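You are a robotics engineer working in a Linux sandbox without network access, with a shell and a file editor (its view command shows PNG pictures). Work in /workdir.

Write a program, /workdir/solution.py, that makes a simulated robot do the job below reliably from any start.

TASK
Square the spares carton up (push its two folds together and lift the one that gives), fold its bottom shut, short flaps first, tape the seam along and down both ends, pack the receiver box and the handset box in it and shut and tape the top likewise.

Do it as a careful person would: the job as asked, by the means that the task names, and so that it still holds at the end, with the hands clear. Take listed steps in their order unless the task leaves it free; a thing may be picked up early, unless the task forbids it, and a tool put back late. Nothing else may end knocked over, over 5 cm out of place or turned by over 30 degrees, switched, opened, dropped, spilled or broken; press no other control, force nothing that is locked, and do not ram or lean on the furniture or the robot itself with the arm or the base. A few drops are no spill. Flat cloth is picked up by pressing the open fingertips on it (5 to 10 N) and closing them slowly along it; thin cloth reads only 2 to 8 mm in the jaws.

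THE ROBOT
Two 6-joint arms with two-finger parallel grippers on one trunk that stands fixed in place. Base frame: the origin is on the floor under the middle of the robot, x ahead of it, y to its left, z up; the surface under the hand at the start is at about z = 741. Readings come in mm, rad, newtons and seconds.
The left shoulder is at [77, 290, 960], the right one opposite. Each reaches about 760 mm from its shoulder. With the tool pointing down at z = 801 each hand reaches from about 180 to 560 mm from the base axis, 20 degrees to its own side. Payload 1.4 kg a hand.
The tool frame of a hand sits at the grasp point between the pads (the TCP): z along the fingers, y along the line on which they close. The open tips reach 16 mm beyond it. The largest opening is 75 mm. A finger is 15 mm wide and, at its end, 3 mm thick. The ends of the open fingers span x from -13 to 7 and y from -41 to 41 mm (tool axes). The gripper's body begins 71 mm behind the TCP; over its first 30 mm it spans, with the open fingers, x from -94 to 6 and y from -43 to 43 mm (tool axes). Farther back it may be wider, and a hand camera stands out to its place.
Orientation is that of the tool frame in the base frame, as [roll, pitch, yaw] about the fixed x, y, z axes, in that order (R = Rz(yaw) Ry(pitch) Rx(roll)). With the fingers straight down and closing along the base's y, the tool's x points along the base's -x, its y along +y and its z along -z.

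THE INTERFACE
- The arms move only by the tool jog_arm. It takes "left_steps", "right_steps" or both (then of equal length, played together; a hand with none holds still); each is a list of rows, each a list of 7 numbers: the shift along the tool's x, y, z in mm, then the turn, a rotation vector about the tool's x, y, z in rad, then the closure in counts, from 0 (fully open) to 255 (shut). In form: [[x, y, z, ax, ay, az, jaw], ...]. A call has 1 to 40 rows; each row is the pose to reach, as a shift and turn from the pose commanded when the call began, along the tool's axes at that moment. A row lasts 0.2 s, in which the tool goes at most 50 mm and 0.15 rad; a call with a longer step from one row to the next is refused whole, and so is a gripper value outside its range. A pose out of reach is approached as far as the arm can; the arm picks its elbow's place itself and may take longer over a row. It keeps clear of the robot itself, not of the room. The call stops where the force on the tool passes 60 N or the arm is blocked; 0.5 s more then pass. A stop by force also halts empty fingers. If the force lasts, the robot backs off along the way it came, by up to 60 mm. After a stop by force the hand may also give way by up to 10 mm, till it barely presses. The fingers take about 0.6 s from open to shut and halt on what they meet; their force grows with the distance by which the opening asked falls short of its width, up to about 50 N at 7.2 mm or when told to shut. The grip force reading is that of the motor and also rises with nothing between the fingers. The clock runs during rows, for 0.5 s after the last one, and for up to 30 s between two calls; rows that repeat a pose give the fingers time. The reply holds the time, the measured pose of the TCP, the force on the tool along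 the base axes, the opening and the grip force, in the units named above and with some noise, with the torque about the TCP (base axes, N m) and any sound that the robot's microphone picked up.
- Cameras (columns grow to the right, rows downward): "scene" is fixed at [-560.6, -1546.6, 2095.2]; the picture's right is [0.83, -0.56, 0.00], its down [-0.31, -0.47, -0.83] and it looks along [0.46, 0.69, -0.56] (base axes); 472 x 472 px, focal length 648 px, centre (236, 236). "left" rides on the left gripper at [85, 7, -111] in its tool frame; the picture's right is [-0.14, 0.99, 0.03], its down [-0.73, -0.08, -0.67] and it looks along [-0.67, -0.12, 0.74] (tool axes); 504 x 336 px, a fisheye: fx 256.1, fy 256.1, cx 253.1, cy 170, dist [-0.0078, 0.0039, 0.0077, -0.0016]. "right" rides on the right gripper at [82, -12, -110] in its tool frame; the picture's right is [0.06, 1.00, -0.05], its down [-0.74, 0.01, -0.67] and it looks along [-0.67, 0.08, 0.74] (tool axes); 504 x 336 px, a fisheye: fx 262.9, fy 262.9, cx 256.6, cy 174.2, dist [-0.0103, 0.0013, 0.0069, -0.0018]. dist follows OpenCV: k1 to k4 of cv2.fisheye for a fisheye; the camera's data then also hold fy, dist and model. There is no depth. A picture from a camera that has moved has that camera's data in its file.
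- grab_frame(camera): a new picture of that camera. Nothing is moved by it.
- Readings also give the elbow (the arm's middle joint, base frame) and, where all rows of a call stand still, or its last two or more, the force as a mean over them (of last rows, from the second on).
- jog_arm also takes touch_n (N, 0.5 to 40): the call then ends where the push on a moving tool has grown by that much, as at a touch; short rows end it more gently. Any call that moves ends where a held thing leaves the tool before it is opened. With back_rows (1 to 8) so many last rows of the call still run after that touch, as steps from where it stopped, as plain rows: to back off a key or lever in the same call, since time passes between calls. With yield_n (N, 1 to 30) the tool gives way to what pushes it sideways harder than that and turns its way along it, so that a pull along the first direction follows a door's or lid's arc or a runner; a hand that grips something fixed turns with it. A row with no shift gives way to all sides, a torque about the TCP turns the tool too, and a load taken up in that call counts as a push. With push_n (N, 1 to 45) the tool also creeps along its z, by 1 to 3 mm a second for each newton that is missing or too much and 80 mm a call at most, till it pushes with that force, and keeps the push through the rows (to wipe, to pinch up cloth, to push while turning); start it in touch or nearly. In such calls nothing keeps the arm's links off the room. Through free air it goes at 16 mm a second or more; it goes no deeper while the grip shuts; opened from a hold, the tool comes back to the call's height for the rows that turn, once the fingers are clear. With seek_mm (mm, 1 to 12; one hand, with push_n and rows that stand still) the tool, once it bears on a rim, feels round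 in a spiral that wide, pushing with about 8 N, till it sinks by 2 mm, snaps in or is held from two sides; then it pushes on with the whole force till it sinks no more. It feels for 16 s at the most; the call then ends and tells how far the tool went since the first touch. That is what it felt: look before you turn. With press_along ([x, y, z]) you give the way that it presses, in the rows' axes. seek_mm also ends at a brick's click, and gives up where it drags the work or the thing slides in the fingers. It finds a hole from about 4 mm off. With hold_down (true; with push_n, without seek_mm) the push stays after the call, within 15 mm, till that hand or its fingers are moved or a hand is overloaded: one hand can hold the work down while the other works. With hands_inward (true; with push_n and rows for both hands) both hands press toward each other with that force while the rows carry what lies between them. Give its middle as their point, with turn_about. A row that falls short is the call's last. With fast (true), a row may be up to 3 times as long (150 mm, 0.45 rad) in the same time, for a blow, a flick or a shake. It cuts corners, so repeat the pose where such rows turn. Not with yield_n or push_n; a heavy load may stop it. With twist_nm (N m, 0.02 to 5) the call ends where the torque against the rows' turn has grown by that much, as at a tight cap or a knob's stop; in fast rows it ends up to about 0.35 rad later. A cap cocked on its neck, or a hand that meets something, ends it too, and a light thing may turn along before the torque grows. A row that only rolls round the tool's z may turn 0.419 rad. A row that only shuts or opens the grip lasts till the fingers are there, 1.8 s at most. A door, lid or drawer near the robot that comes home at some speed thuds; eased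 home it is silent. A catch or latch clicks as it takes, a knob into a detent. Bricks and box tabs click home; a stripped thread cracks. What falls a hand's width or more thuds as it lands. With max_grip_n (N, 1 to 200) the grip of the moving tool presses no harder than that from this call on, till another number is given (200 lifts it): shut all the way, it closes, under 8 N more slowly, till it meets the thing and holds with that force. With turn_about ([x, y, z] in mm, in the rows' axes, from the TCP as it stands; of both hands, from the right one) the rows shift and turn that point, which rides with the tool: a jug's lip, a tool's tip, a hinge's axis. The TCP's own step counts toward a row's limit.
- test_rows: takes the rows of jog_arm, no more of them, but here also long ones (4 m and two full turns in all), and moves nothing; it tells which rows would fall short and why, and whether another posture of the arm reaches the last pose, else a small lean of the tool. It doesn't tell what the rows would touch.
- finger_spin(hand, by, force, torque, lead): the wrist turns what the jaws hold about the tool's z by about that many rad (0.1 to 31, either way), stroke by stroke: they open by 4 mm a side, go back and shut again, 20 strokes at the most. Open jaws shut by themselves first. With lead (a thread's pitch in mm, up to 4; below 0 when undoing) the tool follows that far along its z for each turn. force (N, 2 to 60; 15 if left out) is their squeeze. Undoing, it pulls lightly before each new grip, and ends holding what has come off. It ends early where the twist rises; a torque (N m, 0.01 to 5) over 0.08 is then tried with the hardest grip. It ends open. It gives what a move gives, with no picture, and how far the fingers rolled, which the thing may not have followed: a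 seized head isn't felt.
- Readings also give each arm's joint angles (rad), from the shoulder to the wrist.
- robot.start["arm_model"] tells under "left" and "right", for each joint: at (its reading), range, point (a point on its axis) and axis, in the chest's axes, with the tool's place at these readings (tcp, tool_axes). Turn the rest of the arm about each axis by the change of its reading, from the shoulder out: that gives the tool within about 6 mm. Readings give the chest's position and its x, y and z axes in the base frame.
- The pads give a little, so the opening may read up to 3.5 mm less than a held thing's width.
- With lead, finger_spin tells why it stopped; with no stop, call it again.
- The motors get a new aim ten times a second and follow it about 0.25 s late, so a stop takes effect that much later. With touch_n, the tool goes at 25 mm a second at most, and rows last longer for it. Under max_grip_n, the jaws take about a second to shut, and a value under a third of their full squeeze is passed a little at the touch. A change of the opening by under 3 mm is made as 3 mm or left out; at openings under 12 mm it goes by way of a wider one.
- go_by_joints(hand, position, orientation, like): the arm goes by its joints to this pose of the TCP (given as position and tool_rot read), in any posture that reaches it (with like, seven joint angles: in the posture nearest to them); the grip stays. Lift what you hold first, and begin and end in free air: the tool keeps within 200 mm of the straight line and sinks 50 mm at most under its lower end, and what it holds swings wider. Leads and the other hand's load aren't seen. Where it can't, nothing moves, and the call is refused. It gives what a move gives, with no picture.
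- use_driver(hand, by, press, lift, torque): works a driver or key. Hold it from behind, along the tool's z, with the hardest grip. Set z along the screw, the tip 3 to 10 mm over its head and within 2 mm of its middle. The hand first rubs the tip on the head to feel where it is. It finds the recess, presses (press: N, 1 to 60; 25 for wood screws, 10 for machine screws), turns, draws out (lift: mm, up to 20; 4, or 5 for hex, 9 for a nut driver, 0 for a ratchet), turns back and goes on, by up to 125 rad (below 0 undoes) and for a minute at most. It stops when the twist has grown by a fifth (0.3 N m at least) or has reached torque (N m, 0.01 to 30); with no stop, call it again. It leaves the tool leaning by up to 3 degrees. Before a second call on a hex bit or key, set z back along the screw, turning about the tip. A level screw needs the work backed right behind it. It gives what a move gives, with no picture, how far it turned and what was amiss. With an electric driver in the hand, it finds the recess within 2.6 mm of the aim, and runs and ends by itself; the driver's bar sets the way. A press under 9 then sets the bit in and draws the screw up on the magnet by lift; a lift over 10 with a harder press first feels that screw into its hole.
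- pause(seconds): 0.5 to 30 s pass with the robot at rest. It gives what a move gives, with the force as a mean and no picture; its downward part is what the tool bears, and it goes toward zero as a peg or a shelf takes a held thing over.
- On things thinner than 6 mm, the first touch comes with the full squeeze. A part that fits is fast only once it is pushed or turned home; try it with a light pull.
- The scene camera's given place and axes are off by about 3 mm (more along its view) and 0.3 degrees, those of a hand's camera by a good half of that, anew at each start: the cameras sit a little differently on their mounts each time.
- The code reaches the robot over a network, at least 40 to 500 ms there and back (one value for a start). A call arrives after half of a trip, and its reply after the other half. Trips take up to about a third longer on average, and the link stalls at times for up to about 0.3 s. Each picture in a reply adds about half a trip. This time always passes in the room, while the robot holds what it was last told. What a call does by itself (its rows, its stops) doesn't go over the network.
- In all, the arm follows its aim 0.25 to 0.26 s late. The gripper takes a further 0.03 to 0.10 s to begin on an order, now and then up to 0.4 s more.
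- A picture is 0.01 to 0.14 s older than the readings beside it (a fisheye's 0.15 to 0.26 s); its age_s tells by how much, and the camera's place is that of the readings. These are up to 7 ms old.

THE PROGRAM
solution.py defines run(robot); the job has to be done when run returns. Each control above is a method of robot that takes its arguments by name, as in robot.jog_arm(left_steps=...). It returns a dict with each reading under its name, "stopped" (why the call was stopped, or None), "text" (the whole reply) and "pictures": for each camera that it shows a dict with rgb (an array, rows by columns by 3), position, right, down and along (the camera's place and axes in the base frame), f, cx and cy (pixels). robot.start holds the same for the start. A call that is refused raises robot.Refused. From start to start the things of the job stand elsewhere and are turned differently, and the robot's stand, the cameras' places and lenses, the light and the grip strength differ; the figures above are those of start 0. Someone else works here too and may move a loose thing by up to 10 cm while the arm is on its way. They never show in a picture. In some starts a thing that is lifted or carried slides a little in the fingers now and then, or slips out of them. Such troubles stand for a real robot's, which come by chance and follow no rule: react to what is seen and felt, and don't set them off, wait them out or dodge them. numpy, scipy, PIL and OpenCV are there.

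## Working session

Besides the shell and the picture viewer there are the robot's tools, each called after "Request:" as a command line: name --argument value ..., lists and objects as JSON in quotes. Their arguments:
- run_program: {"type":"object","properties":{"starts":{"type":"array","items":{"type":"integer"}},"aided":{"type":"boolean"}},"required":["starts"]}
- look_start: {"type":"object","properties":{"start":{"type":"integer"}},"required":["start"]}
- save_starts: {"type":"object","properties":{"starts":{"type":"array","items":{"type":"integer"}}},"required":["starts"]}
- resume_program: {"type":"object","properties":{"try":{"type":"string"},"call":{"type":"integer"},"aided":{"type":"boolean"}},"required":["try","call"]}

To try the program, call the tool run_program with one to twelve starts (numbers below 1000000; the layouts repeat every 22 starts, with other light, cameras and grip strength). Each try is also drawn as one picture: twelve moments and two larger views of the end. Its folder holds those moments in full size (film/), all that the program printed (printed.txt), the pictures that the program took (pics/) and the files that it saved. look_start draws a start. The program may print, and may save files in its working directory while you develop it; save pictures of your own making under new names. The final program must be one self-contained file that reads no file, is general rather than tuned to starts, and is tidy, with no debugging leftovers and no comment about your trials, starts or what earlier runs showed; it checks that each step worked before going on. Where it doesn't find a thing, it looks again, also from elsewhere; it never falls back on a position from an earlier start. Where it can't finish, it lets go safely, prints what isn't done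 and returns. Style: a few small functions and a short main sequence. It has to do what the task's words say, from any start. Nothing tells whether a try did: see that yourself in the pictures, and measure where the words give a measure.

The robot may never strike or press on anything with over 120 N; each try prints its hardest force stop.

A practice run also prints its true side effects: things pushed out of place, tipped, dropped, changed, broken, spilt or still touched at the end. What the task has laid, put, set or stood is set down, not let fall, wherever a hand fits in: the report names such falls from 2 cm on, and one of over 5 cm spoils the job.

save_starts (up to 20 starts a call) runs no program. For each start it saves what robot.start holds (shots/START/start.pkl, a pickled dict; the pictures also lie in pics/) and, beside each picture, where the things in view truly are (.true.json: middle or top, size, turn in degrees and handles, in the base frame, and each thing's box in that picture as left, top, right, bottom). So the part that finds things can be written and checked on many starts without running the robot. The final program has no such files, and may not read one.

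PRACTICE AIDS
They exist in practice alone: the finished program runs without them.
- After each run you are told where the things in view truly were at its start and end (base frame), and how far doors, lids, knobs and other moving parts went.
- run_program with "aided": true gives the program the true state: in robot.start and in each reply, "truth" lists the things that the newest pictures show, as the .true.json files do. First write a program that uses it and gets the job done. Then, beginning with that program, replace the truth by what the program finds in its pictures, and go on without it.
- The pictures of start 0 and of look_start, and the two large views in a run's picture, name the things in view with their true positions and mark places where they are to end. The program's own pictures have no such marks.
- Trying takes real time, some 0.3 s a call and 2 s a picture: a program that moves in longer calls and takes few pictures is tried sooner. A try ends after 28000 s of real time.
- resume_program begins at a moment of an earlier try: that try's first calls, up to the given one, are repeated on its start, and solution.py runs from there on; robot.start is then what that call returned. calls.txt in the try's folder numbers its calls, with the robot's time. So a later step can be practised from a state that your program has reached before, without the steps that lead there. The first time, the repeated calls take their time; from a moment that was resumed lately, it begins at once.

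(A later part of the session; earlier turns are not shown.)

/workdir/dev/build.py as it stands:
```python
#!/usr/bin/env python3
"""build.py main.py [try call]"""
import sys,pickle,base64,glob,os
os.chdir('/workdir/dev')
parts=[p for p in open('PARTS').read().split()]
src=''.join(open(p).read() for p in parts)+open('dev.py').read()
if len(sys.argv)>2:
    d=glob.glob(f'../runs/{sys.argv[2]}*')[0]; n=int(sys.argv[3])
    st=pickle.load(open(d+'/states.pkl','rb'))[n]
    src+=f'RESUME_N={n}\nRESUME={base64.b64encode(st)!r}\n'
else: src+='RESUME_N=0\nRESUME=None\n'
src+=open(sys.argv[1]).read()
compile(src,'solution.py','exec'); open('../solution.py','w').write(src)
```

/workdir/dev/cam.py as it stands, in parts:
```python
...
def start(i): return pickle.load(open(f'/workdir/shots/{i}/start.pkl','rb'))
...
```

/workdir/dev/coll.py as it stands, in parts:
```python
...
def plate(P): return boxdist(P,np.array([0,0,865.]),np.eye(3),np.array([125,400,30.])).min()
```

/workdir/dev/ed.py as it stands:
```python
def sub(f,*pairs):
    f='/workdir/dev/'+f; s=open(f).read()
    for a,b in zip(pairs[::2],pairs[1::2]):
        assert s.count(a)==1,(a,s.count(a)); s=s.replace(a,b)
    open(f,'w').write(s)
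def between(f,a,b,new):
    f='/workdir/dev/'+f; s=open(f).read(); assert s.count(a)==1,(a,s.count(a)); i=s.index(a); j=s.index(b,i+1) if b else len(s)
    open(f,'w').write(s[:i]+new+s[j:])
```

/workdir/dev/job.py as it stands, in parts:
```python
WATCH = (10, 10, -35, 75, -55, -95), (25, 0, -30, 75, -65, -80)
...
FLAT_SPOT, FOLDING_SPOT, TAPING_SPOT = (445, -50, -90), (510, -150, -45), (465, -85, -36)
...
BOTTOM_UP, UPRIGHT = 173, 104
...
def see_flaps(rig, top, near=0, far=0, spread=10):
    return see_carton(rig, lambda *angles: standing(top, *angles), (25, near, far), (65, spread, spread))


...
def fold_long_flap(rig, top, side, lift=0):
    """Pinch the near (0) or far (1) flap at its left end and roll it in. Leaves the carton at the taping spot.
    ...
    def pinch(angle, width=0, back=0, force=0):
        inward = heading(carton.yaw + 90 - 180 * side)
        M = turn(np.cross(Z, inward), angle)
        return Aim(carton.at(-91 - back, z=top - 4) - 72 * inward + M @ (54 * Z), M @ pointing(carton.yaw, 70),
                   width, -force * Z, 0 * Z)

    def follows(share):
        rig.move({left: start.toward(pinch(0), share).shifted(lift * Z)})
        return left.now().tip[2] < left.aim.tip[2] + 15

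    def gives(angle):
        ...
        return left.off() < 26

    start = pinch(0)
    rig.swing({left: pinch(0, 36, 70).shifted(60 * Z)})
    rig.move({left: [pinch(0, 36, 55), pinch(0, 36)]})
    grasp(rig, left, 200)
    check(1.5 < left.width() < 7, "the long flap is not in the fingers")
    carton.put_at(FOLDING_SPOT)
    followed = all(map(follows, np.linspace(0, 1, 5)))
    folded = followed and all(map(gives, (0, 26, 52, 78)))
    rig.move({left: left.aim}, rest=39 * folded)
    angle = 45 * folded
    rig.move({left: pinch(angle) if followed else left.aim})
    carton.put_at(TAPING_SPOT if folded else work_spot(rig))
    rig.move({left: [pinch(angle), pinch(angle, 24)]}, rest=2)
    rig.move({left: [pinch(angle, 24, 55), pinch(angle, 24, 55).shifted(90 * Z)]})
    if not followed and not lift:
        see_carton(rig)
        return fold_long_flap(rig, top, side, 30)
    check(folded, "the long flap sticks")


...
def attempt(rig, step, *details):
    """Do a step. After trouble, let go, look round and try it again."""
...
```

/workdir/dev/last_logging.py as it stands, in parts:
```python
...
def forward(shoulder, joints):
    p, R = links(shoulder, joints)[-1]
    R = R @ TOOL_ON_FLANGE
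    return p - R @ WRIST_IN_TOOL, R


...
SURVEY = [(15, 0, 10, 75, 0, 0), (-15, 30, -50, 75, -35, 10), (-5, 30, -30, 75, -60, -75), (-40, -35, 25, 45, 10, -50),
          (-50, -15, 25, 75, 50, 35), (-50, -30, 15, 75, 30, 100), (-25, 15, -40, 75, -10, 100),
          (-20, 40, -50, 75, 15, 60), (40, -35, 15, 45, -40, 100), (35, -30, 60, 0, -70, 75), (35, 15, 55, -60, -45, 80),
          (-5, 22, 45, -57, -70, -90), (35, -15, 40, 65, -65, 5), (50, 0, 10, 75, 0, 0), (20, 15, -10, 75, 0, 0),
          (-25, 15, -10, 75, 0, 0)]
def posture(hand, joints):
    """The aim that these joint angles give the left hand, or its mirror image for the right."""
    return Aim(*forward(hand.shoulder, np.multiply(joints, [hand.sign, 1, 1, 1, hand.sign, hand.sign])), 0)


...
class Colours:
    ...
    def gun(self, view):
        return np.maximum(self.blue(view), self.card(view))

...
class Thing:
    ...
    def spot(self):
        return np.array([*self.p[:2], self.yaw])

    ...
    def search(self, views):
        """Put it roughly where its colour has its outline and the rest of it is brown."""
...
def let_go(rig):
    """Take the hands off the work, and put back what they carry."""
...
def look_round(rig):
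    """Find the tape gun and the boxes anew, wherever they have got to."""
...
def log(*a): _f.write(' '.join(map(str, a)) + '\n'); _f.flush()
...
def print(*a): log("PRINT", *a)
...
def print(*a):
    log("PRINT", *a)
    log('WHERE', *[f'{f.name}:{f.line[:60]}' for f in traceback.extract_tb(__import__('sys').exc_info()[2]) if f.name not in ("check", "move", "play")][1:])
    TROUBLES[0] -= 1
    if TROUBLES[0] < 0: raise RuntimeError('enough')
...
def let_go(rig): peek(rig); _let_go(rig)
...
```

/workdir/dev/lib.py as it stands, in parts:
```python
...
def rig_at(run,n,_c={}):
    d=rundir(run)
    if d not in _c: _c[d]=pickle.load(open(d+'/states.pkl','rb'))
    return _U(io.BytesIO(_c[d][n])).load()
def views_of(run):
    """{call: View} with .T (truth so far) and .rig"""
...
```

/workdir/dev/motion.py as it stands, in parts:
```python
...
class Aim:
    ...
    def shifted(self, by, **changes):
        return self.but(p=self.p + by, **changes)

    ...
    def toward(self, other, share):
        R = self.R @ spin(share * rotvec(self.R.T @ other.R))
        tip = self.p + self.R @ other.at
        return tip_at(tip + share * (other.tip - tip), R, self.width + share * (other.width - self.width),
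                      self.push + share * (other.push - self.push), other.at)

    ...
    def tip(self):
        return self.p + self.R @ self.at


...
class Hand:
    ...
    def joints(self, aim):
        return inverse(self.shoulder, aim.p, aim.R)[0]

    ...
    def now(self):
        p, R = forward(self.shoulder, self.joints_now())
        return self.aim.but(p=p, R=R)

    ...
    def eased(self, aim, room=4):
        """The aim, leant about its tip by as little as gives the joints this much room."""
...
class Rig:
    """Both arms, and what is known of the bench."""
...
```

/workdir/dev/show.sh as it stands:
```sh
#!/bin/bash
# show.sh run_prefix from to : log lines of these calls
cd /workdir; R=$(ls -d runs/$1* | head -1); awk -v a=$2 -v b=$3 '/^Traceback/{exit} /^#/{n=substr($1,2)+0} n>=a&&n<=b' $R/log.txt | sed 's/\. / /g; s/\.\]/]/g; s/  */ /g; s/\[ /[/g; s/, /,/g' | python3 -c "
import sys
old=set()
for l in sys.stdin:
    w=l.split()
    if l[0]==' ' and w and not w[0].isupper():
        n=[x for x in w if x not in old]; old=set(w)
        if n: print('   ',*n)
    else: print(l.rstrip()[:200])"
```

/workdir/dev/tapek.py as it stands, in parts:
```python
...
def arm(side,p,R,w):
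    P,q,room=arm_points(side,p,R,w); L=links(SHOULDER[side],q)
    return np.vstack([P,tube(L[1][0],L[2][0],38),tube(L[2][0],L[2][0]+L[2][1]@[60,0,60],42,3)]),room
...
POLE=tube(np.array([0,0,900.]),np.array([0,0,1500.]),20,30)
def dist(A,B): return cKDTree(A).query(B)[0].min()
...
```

```bash
cd /workdir/dev && python3 - <<'E'
from ed import *
sub('job.py','''    def follows(share):
        rig.move({left: start.toward(pinch(0), share).shifted(lift * Z)})
        return left.now().tip[2] < left.aim.tip[2] + 15
''','''    def follows(aim):
        rig.move({left: aim})
        return left.now().tip[2] < aim.tip[2] + 15
''','''    followed = all(map(follows, np.linspace(0, 1, 5)))
''','''    way = [start.toward(pinch(0), share).shifted(lift * Z) for share in np.linspace(0, 1, 5)]
    followed = all(map(follows, [*way, pinch(0)]))
''','''    rig.move({left: left.aim}, rest=39 * folded)
    angle = 45 * folded
    rig.move({left: pinch(angle) if followed else left.aim})
''','''    angle = 45 * folded
    if followed:
        rig.move({left: left.aim}, rest=39 * folded)
        rig.move({left: pinch(angle)})
''','side, 30)','side, 35)')
E
cat > m.py <<'E'
def main(rig):
    global FOLDING_SPOT
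    see_flaps(rig, BOTTOM_UP)
    # lose the carton three quarters of the way
    move, n = rig.move, [0]
    class Lost(Exception): pass
    def lossy(paths, *a, **k):
        move(paths, *a, **k)
        n[0] += traceback.extract_stack()[-2].name == 'follows'
        if n[0] == 4: raise Lost
    Rig.move, old = (lambda s, *a, **k: None), Rig.move
    move = lambda *a, **k: old(rig, *a, **k)
    Rig.move = staticmethod(lossy)
    try: fold_long_flap(rig, BOTTOM_UP, 0, 35)
    except Lost: pass
    Rig.move = old
    let_go(rig); look_round(rig)
    attempt(rig, fold_three_flaps, BOTTOM_UP)
    attempt(rig, fold_last_flap, BOTTOM_UP)
    see_flaps(rig, BOTTOM_UP, 62, 62, 28)
E
python3 build.py m.py 120 160
```

```text
(no output)
```

Request:
resume_program --try "120_start207" --call 160 --aided true

```text
start 207: the program ran to its end; ended at 868 s after 171 calls; force stops 0; side effects: none; picture: runs/126_start207/film.png
truly, at the start (base frame, mm): spares carton middle [450.0, -85.0, 744.0], turned -69.0 degrees; receiver box middle [386.0, 134.0, 759.0], turned -41.0 degrees; spares carton inside top [408.0, -101.0, 816.0], turned -69.0 degrees; handset box middle [598.0, 100.0, 756.0], turned 53.0 degrees; spares carton front bottom flap middle [369.0, -116.0, 744.0], turned to 0.0 degrees (shut 90.0, open 0.0); spares carton back bottom flap middle [420.0, -247.0, 753.0], turned to 0.0 degrees (shut 90.0, open 0.0); spares carton left bottom flap middle [362.0, -87.0, 750.0], turned to 0.0 degrees (shut 90.0, open 0.0); spares carton right bottom flap middle [435.0, -273.0, 746.0], turned to -0.0 degrees (shut 90.0, open 0.0); spares carton left wall middle [439.0, -57.0, 750.0], turned to 2.0 degrees (shut 90.0, open 0.0); spares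 carton back wall middle [501.0, -215.0, 753.0], turned to 178.0 degrees (shut 90.0, open 0.0); spares carton right wall middle [512.0, -243.0, 746.0], turned to 2.0 degrees (shut 90.0, open 0.0); spares carton left top flap middle [515.0, -27.0, 750.0], turned to 0.0 degrees (shut 90.0, open 0.0); spares carton front top flap middle [530.0, -53.0, 744.0], turned to 0.0 degrees (shut 90.0, open 0.0); spares carton back top flap middle [581.0, -184.0, 753.0], turned to 0.0 degrees (shut 90.0, open 0.0); blue tape gun middle [591.0, -473.0, 771.0], turned -16.0 degrees
truly, at the end (base frame, mm): spares carton middle [431.0, -158.0, 864.0], turned -36.0 degrees; receiver box middle [421.0, 350.0, 759.0], turned 1.0 degrees; spares carton inside top [473.0, -100.0, 908.0], turned -36.0 degrees; handset box middle [421.0, 431.0, 756.0], turned -180.0 degrees; spares carton front bottom flap middle [445.0, -138.0, 941.0], turned to 42.7 degrees (shut 90.0, open 0.0); spares carton back bottom flap middle [497.0, -59.0, 940.0], turned to 44.7 degrees (shut 90.0, open 0.0); spares carton right bottom flap middle [524.0, -138.0, 907.0], turned to 95.5 degrees (shut 90.0, open 0.0); spares carton left bottom flap middle [418.0, -58.0, 910.0], turned to 91.5 degrees (shut 90.0, open 0.0); spares carton right wall middle [554.0, -158.0, 864.0], turned to 91.9 degrees (shut 90.0, open 0.0)
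truly, parts that move: spares carton front bottom flap turns from 90 (shut) to 0 (open) degrees: 0 at the start, -2 to 78.9 on the way, 42.7 at the end; spares carton back bottom flap turns from 90 (shut) to 0 (open) degrees: 0 at the start, -1.8 to 80.8 on the way, 44.7 at the end; spares carton left bottom flap turns from 90 (shut) to 0 (open) degrees: 0 at the start, 0 to 151.5 on the way, 91.5 at the end; spares carton right bottom flap turns from 90 (shut) to 0 (open) degrees: -0 at the start, -0 to 158 on the way, 95.5 at the end; spares carton left wall turns from 90 (shut) to 0 (open) degrees: 2 at the start, 2 to 135 on the way, 91.9 at the end; spares carton back wall turns from 90 (shut) to 0 (open) degrees: 178 at the start, 45 to 178 on the way, 88.1 at the end; spares carton right wall turns from 90 (shut) to 0 (open) degrees: 2 at the start, 2 to 135 on the way, 91.9 at the end; spares carton left top flap turns from 90 (shut) to 0 (open) degrees: 0 at the start, 0 to 4.2 on the way, 1.3 at the end
```

```bash
cd /workdir; dev/show.sh 126 0 999 | grep -v "overfold\|look_round" | cut -c1-150
```

```text
#161 see_carton 400 L [453 190 1272] e [-2 -2 5] w0 R [448 -190 1279] e [-2 0 0] w0
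    rB=92 spa[378,-7,864]y-96t90
 SEEN carton [452.2 -13.4] -95.7 err [3.2 0.1] 0.5 clarity 0.97
 SIZES [49 4.1 0.1]
#164 <lambda> 410 L [396 154 1025] e [-1 0 -1] w37
#165 <lambda> 412 L [390 84 965] e [0 3 -1] w37
#166 fold_long_fl 414 L [390 84 965] e [1 2 -1] w3
    spa[379,-7,864]y-96t90
#167 <lambda> 415 L [390 84 1000] e [-1 2 -5] w3
    spa[374,-6,894]y-95t93
#168 <lambda> 417 L [391 29 1000] e [-1 2 -9] w3
    lW=89 rW=89 spa[395,-60,889]y-82t93
#169 <lambda> 418 L [392 -26 1000] e [-5 3 -13] w3
    spa[412,-109,884]y-70t93
#170 <lambda> 420 L [393 -81 1000] e [-4 3 -12] w3
    lW=88 rW=88 spa[433,-156,884]y-58t92
    spa[434,-156,885]y-58t92
#172 let_go 422 L [390 -78 988] e [1 -1 -2] w23
    spa[430,-158,864]y-56t90
#173 let_go 423 L [375 -55 1012] e [-1 0 -5] w23
#174 let_go 424 R [446 -190 1278] e [0 0 0] w20
#175 let_go 425 R [430 -212 1291] e [-3 1 1] w20
    lW=87 rW=87 spa[442,-136,889]y-59t101
    lW=92 rW=92 spa[441,-224,864]y-36t90
    lW=92 rW=92
 SEEN tape gun [473.9 -543.2] 48.9 err [-0.1 -1.2] 1.9 clarity 0.98
 ROLL 0 [473.9 -543.2 48.9]
 SEEN handset box [419.4 431.8] -0.3 err [-1.6 0.8] -0.3 clarity 0.96
 SIZES [125.6 49.1 29.6]
 SEEN receiver box [420.3 351.3] 0.3 err [-0.7 1.3] -0.7 clarity 0.97
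 SIZES [102.4 49.7 36.1]
#224 see_carton 526 L [453 190 1272] e [2 -2 0] w0 R [448 -190 1279] e [1 0 4] w0
 SEEN carton [482.6 -166.3] -35.3 err [1.6 -1.8] 1.1 clarity 0.96
 SIZES [89.6 6 -1.5]
#227 see_carton 534 L [453 190 1272] e [2 -2 0] w0 R [448 -190 1279] e [1 0 4] w0
 SEEN carton [483.5 -166.5] -36.2 err [2.5 -2 ] 0.3 clarity 0.97
#230 shove 541 L [377 -89 950] e [1 0 -1] w75 R [617 -264 950] e [3 0 6] w75
#231 shove 550 L [460 122 950] e [0 -1 0] w75 R [460 -175 950] e [1 -6 8] w75 f [0 0 -3]
    bT=4 fT=3 lW=87 rW=87 spa[354,-110,896]y-63t91
#232 see_carton 557 L [453 190 1272] e [-3 -1 5] w0 R [448 -190 1279] e [0 -1 1] w0
    spa[385,-178,864]y-63t90
 SEEN carton [452.9 -148.2] -63.3 err [2.4 -0.7] -0.5 clarity 0.95
#235 shove 567 L [394 -30 950] e [0 0 -1] w75 R [516 -274 950] e [0 0 -1] w75
    bT=4
#236 shove 574 L [460 122 950] e [-3 -1 -1] w75 R [460 -151 950] e [0 -5 5] w75
    bT=5 spa[344,-73,891]y-82t91
#237 see_carton 582 L [453 190 1272] e [0 -2 2] w0 R [448 -190 1279] e [-1 0 3] w0
    rB=91 spa[349,-123,864]y-82t90
 SEEN carton [422.7 -118.2] -82.0 err [4.2 -22.7] 0.8 clarity 0.95
#240 shove 590 L [404 13 950] e [-1 2 -2] w75 R [441 -249 950] e [-1 1 -2] w73
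    bT=5 lW=87
#241 shove 597 L [460 122 950] e [-1 -1 -1] w75 R [460 -142 950] e [1 -4 -2] w73
    spa[352,-56,872]y-85t90
#242 see_carton 604 L [453 190 1272] e [-1 -2 1] w0 R [448 -190 1279] e [-1 -1 0] w0
    spa[353,-67,864]y-85t90
 SEEN carton [426.3 -65.9] -85.4 err [1.3 -1.4] -0.5 clarity 0.96
#245 shove 612 L [416 66 950] e [-1 -2 -2] w75 R [437 -197 950] e [0 2 0] w75
    bT=5
#246 shove 619 L [460 122 950] e [-1 -1 -1] w75 R [460 -142 950] e [1 -3 -2] w75
    spa[359,-54,864]y-81t90
#247 see_carton 626 L [453 190 1272] e [-2 -1 2] w0 R [448 -190 1279] e [-2 1 -2] w0
 SEEN carton [432.6 -47.4] -81.5 err [2.1 -1.9] -0.3 clarity 0.96
#250 fold_short_f 634 L [408 120 1039] e [-1 0 1] w56 R [458 -215 1039] e [-1 0 -2] w56
    bT=5
#251 fold_short_f 636 L [409 110 953] e [0 1 -2] w56 R [456 -205 953] e [-1 1 -1] w56
#252 fold_short_f 644 L [426 -2 913] e [-9 7 -16] w56 R [439 -93 913] e [-6 -6 -17] w56
    lB=118 rB=116
    rB=121
    lB=152 lW=89 rW=89 spa[361,-54,864]y-82t90
    lB=98 lW=88 rB=122 rW=88 spa[360,-55,865]y-82t90
    lB=96 rB=101 spa[360,-54,864]y-82t90
    lB=121 rB=100 spa[361,-54,864]y-82t90
    rB=158
    rB=96 spa[361,-54,864]y-81t90
    lB=98
#265 fold_short_f 695 L [423 14 953] e [-3 0 -2] w56 R [440 -97 953] e [1 -1 0] w56
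    lB=92
#266 fold_short_f 697 L [414 75 1039] e [0 -2 -1] w56 R [451 -170 1039] e [-2 -3 2] w56
#267 see_carton 705 L [453 190 1272] e [1 0 1] w0 R [448 -190 1279] e [0 -1 -2] w0
 SEEN carton [433.6 -46.4] -81.5 err [1.1 -0.9] -0.2 clarity 0.96
 SIZES [90 7.6 -3.1]
#270 fold_long_fl 716 L [339 102 1025] e [1 -1 2] w36
    bT=5
#271 fold_long_fl 718 L [349 33 965] e [0 0 0] w36
#272 fold_long_fl 720 L [349 33 965] e [1 -1 0] w3
    spa[362,-54,864]y-81t90
#273 follows 721 L [349 33 965] e [1 -1 0] w3
#274 follows 722 L [360 -9 965] e [-5 2 4] w3 f [5 -8 -4]
    bT=13 lW=93 rW=93 spa[376,-88,866]y-73t91
#275 follows 723 L [372 -52 965] e [-6 -13 33] w3 f [7 -5 -7]
    bT=14 spa[383,-120,884]y-68t91
#276 fold_long_fl 726 L [388 81 965] e [-2 0 1] w24
    bT=5 lW=87 rW=87 spa[393,-1,864]y-89t90
#277 fold_long_fl 728 L [388 136 1055] e [0 -1 0] w24
#278 see_carton 736 L [453 190 1272] e [1 0 -2] w0 R [448 -190 1279] e [0 -1 -2] w0
 SEEN carton [465.3 -4.5] -89.5 err [0.8 -1 ] -0.3 clarity 0.95
#281 fold_long_fl 743 L [392 156 1025] e [-1 0 -1] w34
    bT=5
#282 fold_long_fl 745 L [393 86 965] e [-1 0 2] w34
#283 fold_long_fl 747 L [393 86 965] e [-1 0 1] w3
    spa[392,-1,864]y-89t90
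#284 follows 748 L [393 86 1000] e [-3 0 -6] w3
    bT=4 spa[384,0,891]y-89t93
#285 follows 749 L [393 30 1000] e [-3 2 -8] w3
    spa[401,-51,888]y-78t93
#286 follows 751 L [394 -25 1000] e [-5 4 -16] w3 f [-1 1 2]
    spa[415,-99,878]y-67t93
#287 follows 752 L [394 -81 1000] e [-4 5 -12] w3
    spa[431,-146,882]y-56t92
#288 follows 753 L [395 -137 1000] e [-5 4 -11] w3
    spa[444,-193,884]y-45t92
#289 follows 754 L [395 -137 965] e [-2 -1 2] w3
    bT=6 lW=92 rW=92 spa[451,-201,866]y-45t90
#290 gives 757 L [395 -137 965] e [-3 -2 2] w3 f [1 0 -11]
    spa[450,-201,865]y-45t90
#291 gives 759 L [411 -120 960] e [-4 -5 2] w3 f [0 2 -10]
    bT=7 fB=26 spa[450,-201,864]y-46t90
#292 gives 762 L [425 -106 944] e [-5 -5 2] w3 f [-1 3 -10]
    fB=52 spa[451,-201,864]y-46t90
#293 gives 764 L [432 -99 922] e [-5 -5 4] w3 f [0 2 -11]
    fB=79
#294 fold_long_fl 773 L [432 -99 922] e [-5 -5 3] w3 f [0 2 -11]
#295 fold_long_fl 776 L [422 -110 949] e [-1 -1 1] w3
    fB=46 spa[451,-200,864]y-46t90
#296 fold_long_fl 778 L [372 -59 949] e [-1 1 -1] w25
    bT=5 fB=44 lW=87 rW=87 spa[426,-153,864]y-38t90
#297 fold_long_fl 780 L [327 -27 1039] e [0 0 1] w25
#298 see_carton 785 L [453 190 1272] e [0 -1 -2] w0 R [448 -190 1279] e [-1 -1 -1] w0
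 SEEN carton [474.2 -99.1] -38.9 err [1.7 -0.6] -1.0 clarity 0.95
 SIZES [86.5 54.3 -1.8]
#301 fold_long_fl 794 L [394 58 1025] e [0 0 0] w36
    bT=5 lW=87
#302 fold_long_fl 796 L [449 14 965] e [1 0 1] w36
#303 fold_long_fl 799 L [449 14 965] e [1 0 1] w3
    spa[425,-152,864]y-38t90
#304 follows 800 L [449 14 965] e [1 0 1] w3
#305 follows 801 L [461 2 965] e [0 4 8] w3 f [7 -7 -5]
    lW=88 rW=88 spa[431,-156,869]y-39t90
#306 follows 802 L [473 -10 965] e [4 3 21] w3 f [7 -8 -6]
    spa[440,-162,876]y-40t90
#307 fold_long_fl 805 L [532 81 965] e [1 -2 3] w24
    lW=89 rW=89 spa[404,-7,864]y-86t90
#308 fold_long_fl 808 L [532 136 1055] e [-1 1 1] w24
    spa[415,-6,864]y-79t90
#309 see_carton 815 L [453 190 1272] e [-1 -1 0] w0 R [448 -190 1279] e [-1 -1 -1] w0
 SEEN carton [486.8 6.9] -78.2 err [1.3 -1.1] 0.8 clarity 0.97
#312 fold_long_fl 822 L [524 179 1025] e [0 0 0] w36
    bT=5
#313 fold_long_fl 824 L [539 111 965] e [-1 -2 -3] w36
#314 fold_long_fl 826 L [539 111 965] e [-1 -2 -3] w3
    spa[414,-6,864]y-78t90
#315 follows 827 L [539 111 1000] e [-1 0 -10] w3
    spa[413,-5,887]y-78t89
#316 follows 828 L [528 74 1000] e [-1 0 -10] w3
    spa[421,-57,886]y-69t89
#317 follows 830 L [518 38 1000] e [0 0 -10] w3 f [-1 1 3]
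    spa[431,-105,885]y-61t88
#318 follows 831 L [507 2 1000] e [-2 2 -14] w3 f [-1 1 2]
    spa[439,-149,880]y-53t88
#319 follows 832 L [497 -35 1000] e [-3 3 -12] w3
    lW=89 rW=89 spa[451,-192,881]y-45t88
#320 follows 834 L [497 -35 965] e [1 1 -1] w3
    fT=3 lW=87 rW=87 spa[454,-194,864]y-45t89
#321 gives 836 L [497 -35 965] e [3 3 -1] w3 f [-1 0 -10]
    spa[455,-192,864]y-44t90
#322 gives 838 L [480 -51 960] e [3 3 -1] w3 f [-2 1 -9]
    bB=27 bT=6 fT=2 spa[456,-192,864]y-44t90
#323 gives 841 L [466 -65 944] e [2 4 1] w3 f [-1 0 -10]
    bB=52 bT=4 fT=4 spa[453,-194,864]y-44t90
#324 gives 843 L [459 -72 922] e [2 4 1] w3 f [-1 0 -11]
    bB=81 spa[454,-194,864]y-44t90
#325 fold_long_fl 852 L [459 -72 922] e [2 4 1] w3 f [-1 0 -11]
#326 fold_long_fl 855 L [470 -62 949] e [1 2 -1] w3
    bB=47 fB=43 fT=3 spa[455,-194,864]y-44t90
#327 fold_long_fl 857 L [411 -4 949] e [2 -2 0] w25 f [-3 1 1]
    bB=45 lW=92 rW=92 spa[431,-158,864]y-36t90
#328 fold_long_fl 859 L [367 28 1039] e [0 1 1] w25
#329 see_carton 867 L [453 190 1272] e [2 -1 -3] w0 R [448 -190 1279] e [-1 -1 -1] w0
 SEEN carton [473.7 -98.5] -35.9 err [2.2 -0.5] 0.1 clarity 0.96
 SIZES [89.1 47.2 47.6]
```

```bash
cd /workdir; dev/show.sh 126 175 224 | cut -c1-150; grep -n "SURVEY" -A3 dev/see.py dev/find.py | head -40; grep -n "def look" -A14 dev/see.py; grep -n "def posture" -A6 dev/see.py
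```

```text
#175 let_go 425 R [430 -212 1291] e [-3 1 1] w20
#176 look_round 431 L [376 157 995] e [0 0 -1] w0 R [375 -157 1000] e [0 0 -4] w0 f [0 0 2]
#179 look_round 436 L [387 416 995] e [-3 2 -2] w0 R [386 -416 1001] e [-2 -3 0] w0
#182 look_round 440 L [229 491 985] e [-2 -2 -1] w0 R [229 -492 987] e [-1 -4 0] w0
#185 look_round 444 L [290 255 1014] e [0 1 -1] w0 R [289 -255 1018] e [0 1 -2] w0 f [-3 -3 2]
#188 look_round 448 L [414 83 988] e [0 -3 0] w0 R [414 -83 994] e [-2 1 -1] w0
    lW=87 rB=92 rW=87 spa[442,-136,889]y-59t101
#191 look_round 456 L [499 482 958] e [-2 1 -3] w0 R [499 -482 965] e [-1 0 -2] w0
    lW=92 rW=92 spa[441,-224,864]y-36t90
#194 look_round 460 L [386 330 1022] e [-1 -1 2] w0 R [385 -330 1027] e [0 -2 0] w0 f [3 1 -1]
#197 look_round 464 L [355 429 1223] e [-4 -2 3] w0 f [3 1 -1] R [350 -429 1228] e [-4 3 5] w0 f [4 0 -1]
#200 look_round 469 L [570 207 1037] e [0 -2 2] w0 R [568 -207 1046] e [0 3 0] w0
    lW=92 rW=92
#203 look_round 474 L [491 116 1179] e [-2 0 -4] w0 R [487 -116 1186] e [-2 -1 -1] w0
#206 look_round 478 L [310 213 1134] e [-1 2 -1] w0 R [307 -213 1138] e [-3 -4 -1] w0
#209 look_round 482 L [306 260 1060] e [-1 0 -1] w0 R [304 -260 1064] e [0 0 -1] w0
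#212 look_round 489 L [295 109 1109] e [0 0 2] w0 R [292 -109 1112] e [1 -1 0] w0
#215 look_round 494 L [472 85 1123] e [0 -1 0] w0 R [469 -85 1130] e [-1 -2 0] w0
#218 look_round 500 L [486 87 1118] e [1 -1 2] w0 R [483 -87 1125] e [1 1 1] w0
#221 look_round 505 L [310 365 984] e [1 -3 -1] w0 R [310 -365 988] e [-3 0 -1] w0
 SEEN tape gun [473.9 -543.2] 48.9 err [-0.1 -1.2] 1.9 clarity 0.98
 ROLL 0 [473.9 -543.2 48.9]
 SEEN handset box [419.4 431.8] -0.3 err [-1.6 0.8] -0.3 clarity 0.96
 SIZES [125.6 49.1 29.6]
 SEEN receiver box [420.3 351.3] 0.3 err [-0.7 1.3] -0.7 clarity 0.97
 SIZES [102.4 49.7 36.1]
#224 see_carton 526 L [453 190 1272] e [2 -2 0] w0 R [448 -190 1279] e [1 0 4] w0
 SEEN carton [482.6 -166.3] -35.3 err [1.6 -1.8] 1.1 clarity 0.96
 SIZES [89.6 6 -1.5]
dev/see.py:129:SURVEY = [(15, 0, 10, 75, 0, 0), (-15, 30, -50, 75, -35, 10), (-5, 30, -30, 75, -60, -75), (-40, -35, 25, 45, 10, -50),
dev/see.py-130-          (-50, -15, 25, 75, 50, 35), (-50, -30, 15, 75, 30, 100), (-25, 15, -40, 75, -10, 100),
dev/see.py-131-          (-20, 40, -50, 75, 15, 60), (40, -35, 15, 45, -40, 100), (35, -30, 60, 0, -70, 75), (35, 15, 55, -60, -45, 80),
dev/see.py-132-          (-5, 22, 45, -57, -70, -90), (35, -15, 40, 65, -65, 5), (50, 0, 10, 75, 0, 0), (20, 15, -10, 75, 0, 0),
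--
dev/see.py:154:    views = look(rig, SURVEY)
dev/see.py-155-    calibrate(rig, views)
dev/see.py-156-    for hand in rig.hands:
dev/see.py-157-        hand.aim = hand.now()
141:def look(rig, postures):
142-    """The pictures that the empty hands take in these postures."""
143-    hands, views = [hand for hand in rig.hands if not hand.weight], []
144-    for joints in postures:
145-        rig.swing({hand: posture(hand, joints) for hand in hands}, rest=SETTLING)
146-        views += [View(hand) for hand in hands]
147-    return views
148-
149-
150-def survey(rig):
151-    """Look at the bench from many sides with both hands, and calibrate the arms by these pictures."""
152-    for hand in rig.hands:
153-        hand.anchor()
154-    views = look(rig, SURVEY)
155-    calibrate(rig, views)
136:def posture(hand, joints):
137-    """The aim that these joint angles give the left hand, or its mirror image for the right."""
138-    return Aim(*forward(hand.shoulder, np.multiply(joints, [hand.sign, 1, 1, 1, hand.sign, hand.sign])), 0)
139-
140-
141-def look(rig, postures):
142-    """The pictures that the empty hands take in these postures."""
```

```bash
cd /workdir/dev && cat > t65.py <<'E'
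exec(open('/workdir/dev/lib.py').read())
from tapek import arm,dist,plate,POLE
rig=rig_at('120_start207',140)
def path(low):
    out={}
    for h in rig.hands:
        A=[posture(h,j) for j in SURVEY[::-1]]; A=[h.eased(a.shifted(max(0,low-a.tip[2])*Z)) for a in A]
        A=[posture(h,WATCH[0])]+A+[posture(h,WATCH[0])]
        out[h]=[[forward(h.shoulder,h.joints(a)+s*(h.joints(b)-h.joints(a))) for s in np.linspace(0,1,17)] for a,b in zip(A,A[1:])]
    return out
for low in (0,1040):
    P=path(low); print('low',low)
    for i in range(len(SURVEY)+1):
        m,d,pl=9999,999,999
        for l,r in zip(P[rig.left][i],P[rig.right][i]):
            A,B=arm('left',*l,0)[0],arm('right',*r,0)[0]; Q=np.vstack([A,B]); k=(Q[:,0]>350)&(Q[:,0]<620)&(Q[:,1]>-280)&(Q[:,1]<130)
            if k.any(): m=min(m,Q[k,2].min())
            d=min(d,dist(A,B)); pl=min(pl,plate(Q))
        print(i,round(m),round(d),round(pl))
E
python3 t65.py; grep -n "def find_things" -A22 find.py; grep -n "def find_gun" -A22 find.py
```

```text
low 0
0 999 170 54
1 999 170 53
2 9999 541 54
3 9999 475 55
4 942 161 51
5 882 161 51
6 9999 410 47
7 9999 367 44
8 1044 174 39
9 1044 120 39
10 1161 116 47
11 9999 99 47
12 9999 99 44
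13 1082 102 44
14 1082 148 44
15 1043 165 44
16 1070 370 56
low 1040
0 1039 172 52
1 1039 172 52
2 9999 541 53
3 9999 471 55
4 988 161 55
5 938 161 56
6 9999 405 47
7 9999 367 44
8 1044 174 38
9 1044 120 38
10 1161 116 47
11 9999 99 47
12 9999 99 44
13 1082 102 44
14 1082 148 44
15 1074 165 44
16 1104 370 56
253:def find_things(rig):
254-    """Find the table, the carton, the tape gun and the boxes."""
255-    views, rig.table = survey(rig), 741
256-    rig.colours = Colours(views, rig.table)
257-    rig.top = rig.free = table_top(rig, views)[0]
258-    rig.things = carton, rig.gun, *rig.boxes = [Thing(rig, "carton", "card", cuboid(340, 241, 9)), Gun(rig),
259-                                                *(Thing(rig, "box", "box", cuboid(*BOX)) for _ in range(2))]
260-    rig.carton = carton
261-    carton.search(views)
262-    rig.table = fit(views, rig.colours.card, lambda *x: placed(carton.solids, *x), [*carton.p, carton.yaw], [20, 20, 20, 8])[0][2]
263-    rig.top, bare = table_top(rig, views)
264-    for thing in rig.things:
265-        thing.search(views)
266-    for thing in rig.things + rig.boxes:
267-        check(measure(rig, thing, views), f"the {thing.name} is not to be seen")
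268-        thing.home = thing.spot
269-        bare |= thing.covers(90)
270-    rig.free = rig.top * bare
271-    # The slits between the upper flaps lie nearer to the fold that stays down.
272-    across = np.r_[-115:-55:3, 55:115:3]
273-    points = np.array([[carton.at(along, y, 9) for y in across] for along in np.r_[-40:-20, 20:40]])
274-    near, far = np.nanmean(mosaic(views, tints, points)[..., 2], axis=1).reshape(2, -1).min(1)
275-    carton.yaw = wrap(carton.yaw + 180 * (far < near))
237:def find_gun(rig, views):
238-    """Find the gun by its handle, and the side on which it rests by where its tape roll is."""
239-    gun, fits = rig.gun, []
240-    for roll in GUN_RESTS:
241-        gun.lay(roll)
242-        gun.search(views)
243-        measure(rig, gun, views)
244-        _, clarity = fit(views, rig.colours.gun, lambda *x: placed([gun.solids[0], gun.rest[0]], *x), [*gun.p, gun.yaw], [3] * 4)
245-        fits.append((clarity + gun.clarity / 2, roll, *gun.spot))
246-        if clarity > 0.75:
247-            break
248-    _, roll, *spot = max(fits)
249-    gun.lay(roll)
250-    gun.put_at(spot)
251-
252-
253-def find_things(rig):
254-    """Find the table, the carton, the tape gun and the boxes."""
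255-    views, rig.table = survey(rig), 741
256-    rig.colours = Colours(views, rig.table)
257-    rig.top = rig.free = table_top(rig, views)[0]
258-    rig.things = carton, rig.gun, *rig.boxes = [Thing(rig, "carton", "card", cuboid(340, 241, 9)), Gun(rig),
259-                                                *(Thing(rig, "box", "box", cuboid(*BOX)) for _ in range(2))]
```

```bash
cd /workdir; cat dev/t41.py; python3 - <<'E'
import glob,re,numpy as np
for f in sorted(glob.glob('runs/*/log.txt')):
    n=int(f.split('/')[1][:3])
    if n<97: continue
    L=open(f).read().split('\n'); last=None; i=0; tr=''
    while i<len(L):
        m=re.search(r'spa\[[^\]]*\]y\S+',L[i])
        if m: last=m.group(0)
        if 'PRINT' in L[i]: tr=L[i][15:55]
        if ' look_round' in L[i] and L[i][0]=='#':
            c=L[i].split()[0]; after=last
            while i<len(L) and (not L[i].startswith('#') or ' look_round' in L[i]):
                m=re.search(r'spa\[[^\]]*\]y\S+',L[i]); after=m.group(0) if m else after; i+=1
            print(f.split('/')[1],c,last,after if after!=last else '=',tr); continue
        i+=1
E
```

```text
"""look_round offline: first survey through find_things, then the views of a later look_round"""
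exec(open('/workdir/dev/lib.py').read())
from multiprocessing import Pool
def f(a):
  global survey
  s,first=a.split(':'); V=views_of(s); N=list(V); views,T,rig=surveyed(s); survey=lambda r:views; rig.things=[]; find_things(rig)
  later=[k for k in N if k>int(first)][:32]; old=rig_at(s,later[-1]); vs=[V[k] for k in later]; T=vs[-1].T; o=[a]
  for t,u in zip([rig.carton,rig.gun,*rig.boxes],[old.carton,old.gun,*old.boxes]):
    t.p,t.yaw,t.solids=u.p,u.yaw,u.solids
    if u not in old.things: rig.things.remove(t)
  gun=rig.gun; g=T['blue tape gun']; o+=[g['centre'],g['yaw'],g['tilt']]
  for roll in GUN_RESTS:
    gun.lay(roll); gun.search(vs); s0=gun.spot; ok=measure(rig,gun,vs); o+=['\n   ',roll,s0,ok,gun.spot,round(gun.clarity,2)]
  find_gun(rig,vs); o+=['=>',gun.roll]
  for b in rig.things[2:]:
    b.search(vs); o+=['\n   ',b.name,T[b.name]['centre'],b.spot,measure(rig,b,vs),b.spot,np.ptp(b.solids[0],axis=0),round(b.clarity,2)]
  print(*o,flush=True)
  im=np.nan_to_num(mosaic(vs,lambda v:v.rgb,BENCH+(rig.table+30)*Z))*(0.4+0.6*rig.free[...,None]); return cv2.resize(im,None,fx=1.5,fy=1.5)
sheet(Pool(2,maxtasksperchild=1).map(f,sys.argv[1:],chunksize=1),2)
097_start107 #225 spa[408, -140, 862]y-36t90 = the tape gun has slipped in the fingers.
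097_start107 #301 spa[394, -130, 862]y-36t90 = the tape gun has slipped in the fingers.
097_start88 #298 spa[535, 7, 793]y-92t90 = the receiver box is not in the fingers.
097_start89 #97 spa[530, -70, 750]y-137t0 spa[449, 36, 750]y-93t0 a move was stopped.
097_start89 #350 spa[389, -43, 870]y-70t90 = the carton does not slide.
097_start89 #591 spa[503, -34, 801]y-38t90 = a move was stopped.
097_start89 #647 spa[503, -34, 801]y-38t90 = the tape gun is not where it was.
097_start89 #703 spa[503, -34, 801]y-38t90 = the tape gun is not where it was.
097_start89 #759 spa[503, -34, 801]y-38t90 = the tape gun is not where it was.
097_start92 #215 spa[404, -137, 857]y-35t90 = the tape gun has slipped in the fingers.
097_start92 #291 spa[390, -126, 857]y-35t90 = the tape gun has slipped in the fingers.
097_start93 #70 spa[544, -252, 740]y-98t0 = a move was stopped.
097_start93 #132 spa[544, -252, 740]y-98t0 = a move was stopped.
097_start93 #191 spa[544, -252, 740]y-98t0 = the handset box is not in the fingers.
097_start93 #263 spa[544, -252, 740]y-98t0 = a move was stopped.
097_start94 #65 spa[492, -257, 735]y-92t0 = a move was stopped.
097_start94 #427 spa[523, 10, 786]y-82t90 = a move was stopped.
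097_start94 #583 spa[506, -34, 786]y-34t90 = the tape gun has slipped in the fingers.
097_start95 #74 spa[390, -77, 741]y-94t0 = the handset box is not in the fingers.
097_start95 #130 spa[390, -77, 741]y-94t0 = the handset box is not where it was.
097_start95 #186 spa[390, -77, 741]y-94t0 = the handset box is not where it was.
097_start95 #242 spa[390, -77, 741]y-94t0 = the handset box is not where it was.
097_start97 #415 spa[496, -21, 795]y-37t90 = the tape gun sits badly in the fingers.
097_start97 #503 spa[482, -10, 795]y-36t90 = the tape gun has slipped in the fingers.
098_start103 #414 spa[505, -36, 788]y-37t90 = a move was stopped.
098_start103 #468 spa[505, -36, 788]y-37t90 = the tape gun is out of reach.
098_start103 #522 spa[505, -36, 788]y-37t90 = the tape gun is out of reach.
098_start89 #82 spa[530, -70, 750]y-137t0 = a move was stopped.
098_start93 #447 spa[507, -36, 790]y-36t90 = a move was stopped.
098_start99 #61 spa[513, -141, 742]y-122t0 = the fingers do not get round the receive
100_start109 #129 spa[453, -31, 746]y-92t0 spa[463, 58, 746]y-90t0 a move was stopped.
100_start109 #188 spa[463, 58, 746]y-90t0 = the carton does not look as it should.
100_start109 #247 spa[463, 58, 746]y-90t0 = the carton does not look as it should.
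100_start109 #306 spa[463, 58, 746]y-90t0 = the carton does not look as it should.
100_start113 #334 spa[527, 9, 797]y-88t90 = the handset box is not in the fingers.
100_start113 #393 spa[527, 9, 797]y-88t90 = the handset box is out of reach.
100_start113 #452 spa[527, 9, 797]y-88t90 = the handset box is out of reach.
100_start113 #511 spa[527, 9, 797]y-88t90 = the handset box is out of reach.
101_start103 #414 spa[505, -36, 788]y-37t90 = 
101_start103 #472 spa[505, -36, 788]y-37t90 = 
102_start93 #447 spa[507, -36, 790]y-36t90 = 
102_start93 #515 spa[507, -36, 790]y-36t90 = 
102_start93 #573 spa[507, -36, 790]y-36t90 = 
102_start93 #641 spa[507, -36, 790]y-36t90 = 
102_start93 #699 spa[507, -36, 790]y-36t90 = 
105_start109 #324 spa[518, 11, 796]y-85t90 = a move was stopped.
105_start113 #61 spa[496, -247, 746]y-101t0 = the fingers do not get round the receive
105_start113 #119 spa[496, -247, 746]y-101t0 = the fingers do not get round the receive
105_start113 #177 spa[496, -247, 746]y-101t0 = the fingers do not get round the receive
105_start124 #61 spa[425, -78, 734]y-108t0 = the fingers do not get round the receive
105_start124 #472 spa[507, -34, 785]y-40t90 = the tape gun has slipped in the fingers.
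105_start129 #215 spa[404, -133, 862]y-37t90 = the tape gun has slipped in the fingers.
105_start129 #485 spa[502, -27, 793]y-38t90 = the tape gun sits badly in the fingers.
106_start113 #432 spa[498, -26, 797]y-35t90 = the tape gun has slipped in the fingers.
106_start113 #503 spa[495, -16, 797]y-38t90 = a move was stopped.
106_start113 #557 spa[495, -16, 797]y-38t90 = the tape gun is out of reach.
106_start113 #611 spa[495, -16, 797]y-38t90 = the tape gun is out of reach.
106_start113 #665 spa[495, -16, 797]y-38t90 = the tape gun is out of reach.
106_start113 #719 spa[495, -16, 797]y-38t90 = the tape gun is out of reach.
106_start113 #773 spa[495, -16, 797]y-38t90 = the tape gun is out of reach.
106_start131 #219 spa[439, -168, 865]y-34t90 = the long flaps do not shut.
106_start136 #64 spa[360, -103, 738]y-82t0 = the receiver box is not where it was.
106_start137 #342 spa[525, 14, 790]y-86t90 = a move was stopped.
107_start138 #112 spa[492, -257, 735]y-92t0 spa[441, 10, 735]y-88t0 the tape gun is not in the fingers.
107_start138 #166 spa[492, -257, 735]y-92t0 spa[441, 10, 735]y-88t0 the tape gun is out of reach.
107_start138 #220 spa[492, -257, 735]y-92t0 spa[441, 10, 735]y-88t0 the tape gun is out of reach.
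107_start138 #274 spa[492, -257, 735]y-92t0 spa[441, 10, 735]y-88t0 the tape gun is out of reach.
107_start138 #328 spa[492, -257, 735]y-92t0 spa[441, 10, 735]y-88t0 the tape gun is out of reach.
107_start138 #382 spa[492, -257, 735]y-92t0 spa[441, 10, 735]y-88t0 the tape gun is out of reach.
107_start138 #436 spa[492, -257, 735]y-92t0 spa[441, 10, 735]y-88t0 the tape gun is out of reach.
107_start139 #64 spa[390, -77, 741]y-94t0 = the receiver box is not where it was.
107_start139 #390 spa[521, 10, 792]y-88t90 = a move was stopped.
107_start141 #441 spa[509, -35, 795]y-37t90 = a move was stopped.
107_start141 #509 spa[509, -35, 795]y-37t90 = the tape gun is not in the fingers.
107_start141 #563 spa[509, -35, 795]y-37t90 = the tape gun is out of reach.
107_start141 #618 spa[509, -35, 795]y-37t90 = the tape gun is not where it was.
107_start141 #673 spa[509, -35, 795]y-37t90 = the tape gun is not where it was.
107_start141 #728 spa[509, -35, 795]y-37t90 = the tape gun is not where it was.
107_start141 #783 spa[509, -35, 795]y-37t90 = the tape gun is not where it was.
107_start144 #64 spa[524, -95, 732]y-111t0 = the receiver box is not where it was.
107_start144 #380 spa[522, 14, 783]y-88t90 = a move was stopped.
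107_start145 #252 spa[421, -151, 865]y-37t90 = the tape does not hold.
107_start145 #405 spa[535, 8, 796]y-90t90 = the receiver box is not in the fingers.
107_start145 #618 spa[504, -30, 796]y-37t90 = the tape does not hold.
107_start145 #715 spa[508, -29, 796]y-38t90 = the tape does not hold.
107_start145 #812 spa[511, -29, 796]y-39t90 = the tape does not hold.
107_start145 #909 spa[514, -28, 796]y-40t90 = the tape does not hold.
107_start145 #1006 spa[517, -27, 796]y-41t90 = the tape does not hold.
107_start146 #437 spa[508, -35, 785]y-41t90 = a move was stopped.
108_start138 #76 spa[492, -257, 735]y-92t0 = the receiver box is not where it was.
108_start138 #172 spa[492, -257, 735]y-92t0 spa[440, 8, 735]y-87t0 the tape gun is not where it was put.
108_start138 #236 spa[440, 8, 735]y-87t0 = the tape gun is out of reach.
108_start138 #308 spa[440, 8, 735]y-87t0 = a move was stopped.
108_start138 #704 spa[501, -32, 786]y-33t90 = the tape gun has slipped in the fingers.
108_start138 #807 spa[501, -31, 786]y-33t90 = a move was stopped.
108_start138 #871 spa[501, -31, 786]y-33t90 = the tape gun is not in the fingers.
108_start141 #405 spa[491, -7, 795]y-54t90 = a move was stopped.
108_start141 #459 spa[491, -7, 795]y-54t90 = the tape gun is out of reach.
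108_start141 #513 spa[491, -7, 795]y-54t90 = the tape gun is out of reach.
108_start141 #567 spa[491, -7, 795]y-54t90 = the tape gun is out of reach.
108_start141 #621 spa[491, -7, 795]y-54t90 = the tape gun is out of reach.
108_start141 #675 spa[491, -7, 795]y-54t90 = the tape gun is out of reach.
108_start141 #729 spa[491, -7, 795]y-54t90 = the tape gun is out of reach.
108_start148 #304 spa[537, 8, 798]y-87t90 = the fingers do not get round the receive
108_start148 #377 spa[537, 8, 798]y-87t90 = the fingers do not get round the receive
108_start148 #450 spa[537, 8, 798]y-87t90 = the fingers do not get round the receive
108_start148 #523 spa[537, 8, 798]y-87t90 = the fingers do not get round the receive
108_start148 #596 spa[537, 8, 798]y-87t90 = the fingers do not get round the receive
108_start148 #669 spa[537, 8, 798]y-87t90 = the fingers do not get round the receive
108_start148 #742 spa[537, 8, 798]y-87t90 = the fingers do not get round the receive
108_start149 #207 spa[421, -153, 868]y-34t90 = a move was stopped.
108_start149 #283 spa[407, -146, 868]y-35t90 = the tape gun has slipped in the fingers.
108_start149 #374 spa[211, -22, 850]y-63t80 = a move was stopped.
108_start149 #433 spa[211, -22, 850]y-63t80 = the carton does not look as it should.
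108_start149 #489 spa[211, -22, 850]y-63t80 = the tape gun is not where it was.
108_start149 #545 spa[211, -22, 850]y-63t80 = the tape gun is not where it was.
108_start149 #601 spa[211, -22, 850]y-63t80 = the tape gun is not where it was.
111_start141 #456 spa[491, -7, 795]y-54t90 = 
111_start141 #550 spa[492, -19, 795]y-35t90 = the tape gun has slipped in the fingers.
112_start148 #326 spa[537, 8, 798]y-87t90 = the fingers do not get round the receive
113_start113 #217 spa[409, -147, 866]y-35t90 = the tape gun sits badly in the fingers.
113_start113 #515 spa[496, -28, 797]y-35t90 = the tape gun has slipped in the fingers.
113_start113 #604 spa[485, -22, 797]y-35t90 = the tape gun has slipped in the fingers.
113_start138 #447 spa[504, -31, 786]y-33t90 = the tape gun has slipped in the fingers.
113_start144 #65 spa[524, -95, 732]y-111t0 = a move was stopped.
113_start144 #382 spa[524, 14, 783]y-89t90 = the handset box is not where it was.
113_start146 #417 spa[506, -30, 785]y-40t90 = a move was stopped.
113_start149 #216 spa[403, -145, 868]y-35t90 = the tape gun has slipped in the fingers.
113_start93 #227 spa[411, -152, 859]y-37t90 = the tape gun has slipped in the fingers.
113_start93 #297 spa[411, -152, 859]y-37t90 = a move was stopped.
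113_start93 #374 spa[399, -147, 859]y-39t90 = the tape gun has slipped in the fingers.
118_start181 #222 spa[424, 3, 859]y-77t90 = the long flap sticks.
118_start181 #287 spa[387, 32, 859]y-85t90 = the long flap sticks.
126_start207 #176 spa[430, -158, 864]y-56t90 spa[441, -224, 864]y-36t90 
```

```bash
cd /workdir/dev && cat > t66.py <<'E'
"""look_round offline with all postures and without SURVEY[11]"""
exec(open('/workdir/dev/lib.py').read())
from multiprocessing import Pool
def f(a):
  global look
  s,*firsts=a.split(':'); V=views_of(s); N=list(V)
  for first in firsts:
    later=[k for k in N if k>int(first)][:32]; vs=[V[k] for k in later]; T=vs[-1].T; g=T['blue tape gun']; o=[s,first,g['centre'],g['yaw'],g['tilt']]
    for use in (vs,vs[:8]+vs[10:]):
        rig=rig_at(s,later[-1]); look=lambda *a:use
        try: look_round(rig)
        except Exception as e: o+=[repr(e)]
        o+=['\n    roll',rig.gun.roll,rig.gun.spot.round()]+[(b.p-T[b.name]['centre'])[:2].round() for b in rig.things[2:]]
    print(*o,flush=True)
Pool(2,maxtasksperchild=1).map(f,sys.argv[1:],chunksize=1)
E
timeout 560 python3 t66.py 101_start103:414 102_start93:447:515 106_start113:503 107_start141:441 108_start141:405 107_start139:390 113_start146:417 113_start144:65:382 107_start138:112 113_start93:297 2>&1 | cut -c1-140
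```

```text
113_start146 417 [463.0, -549.0, 761.0] 52.0 0 
    roll 0 [ 494. -554.   57.] 
    roll 0 [ 494. -554.   57.]
113_start144 65 [518.0, -531.0, 759.0] 52.0 0 
    roll 0 [ 528. -532.   55.] [-3. -2.] [-3. -4.] 
    roll 0 [ 528. -532.   55.] [-2. -3.] [-3. -4.]
113_start93 297 [483.0, -544.0, 767.0] 49.0 0 
    roll 0 [ 482. -545.   51.] [4. 4.] [6. 2.] 
    roll 0 [ 482. -545.   51.] [4. 4.] [6. 2.]
113_start144 382 [464.0, -543.0, 759.0] 46.0 0 
    roll 0 [ 474. -546.   48.] [-8. -2.] 
    roll 0 [ 474. -546.   48.] [-8. -2.]
multiprocessing.pool.RemoteTraceback: 
"""
Traceback (most recent call last):
  File "/workdir/dev/t66.py", line 6, in f
    s,*firsts=a.split(':'); V=views_of(s); N=list(V)
                              ~~~~~~~~^^^
  File "<string>", line 26, in views_of
IndexError: pop from empty list
"""

The above exception was the direct cause of the following exception:

Traceback (most recent call last):
  File "/workdir/dev/t66.py", line 15, in <module>
    Pool(2,maxtasksperchild=1).map(f,sys.argv[1:],chunksize=1)
    ~~~~~~~~~~~~~~~~~~~~~~~~~~~~~~^^^^^^^^^^^^^^^^^^^^^^^^^^^^
IndexError: pop from empty list
```

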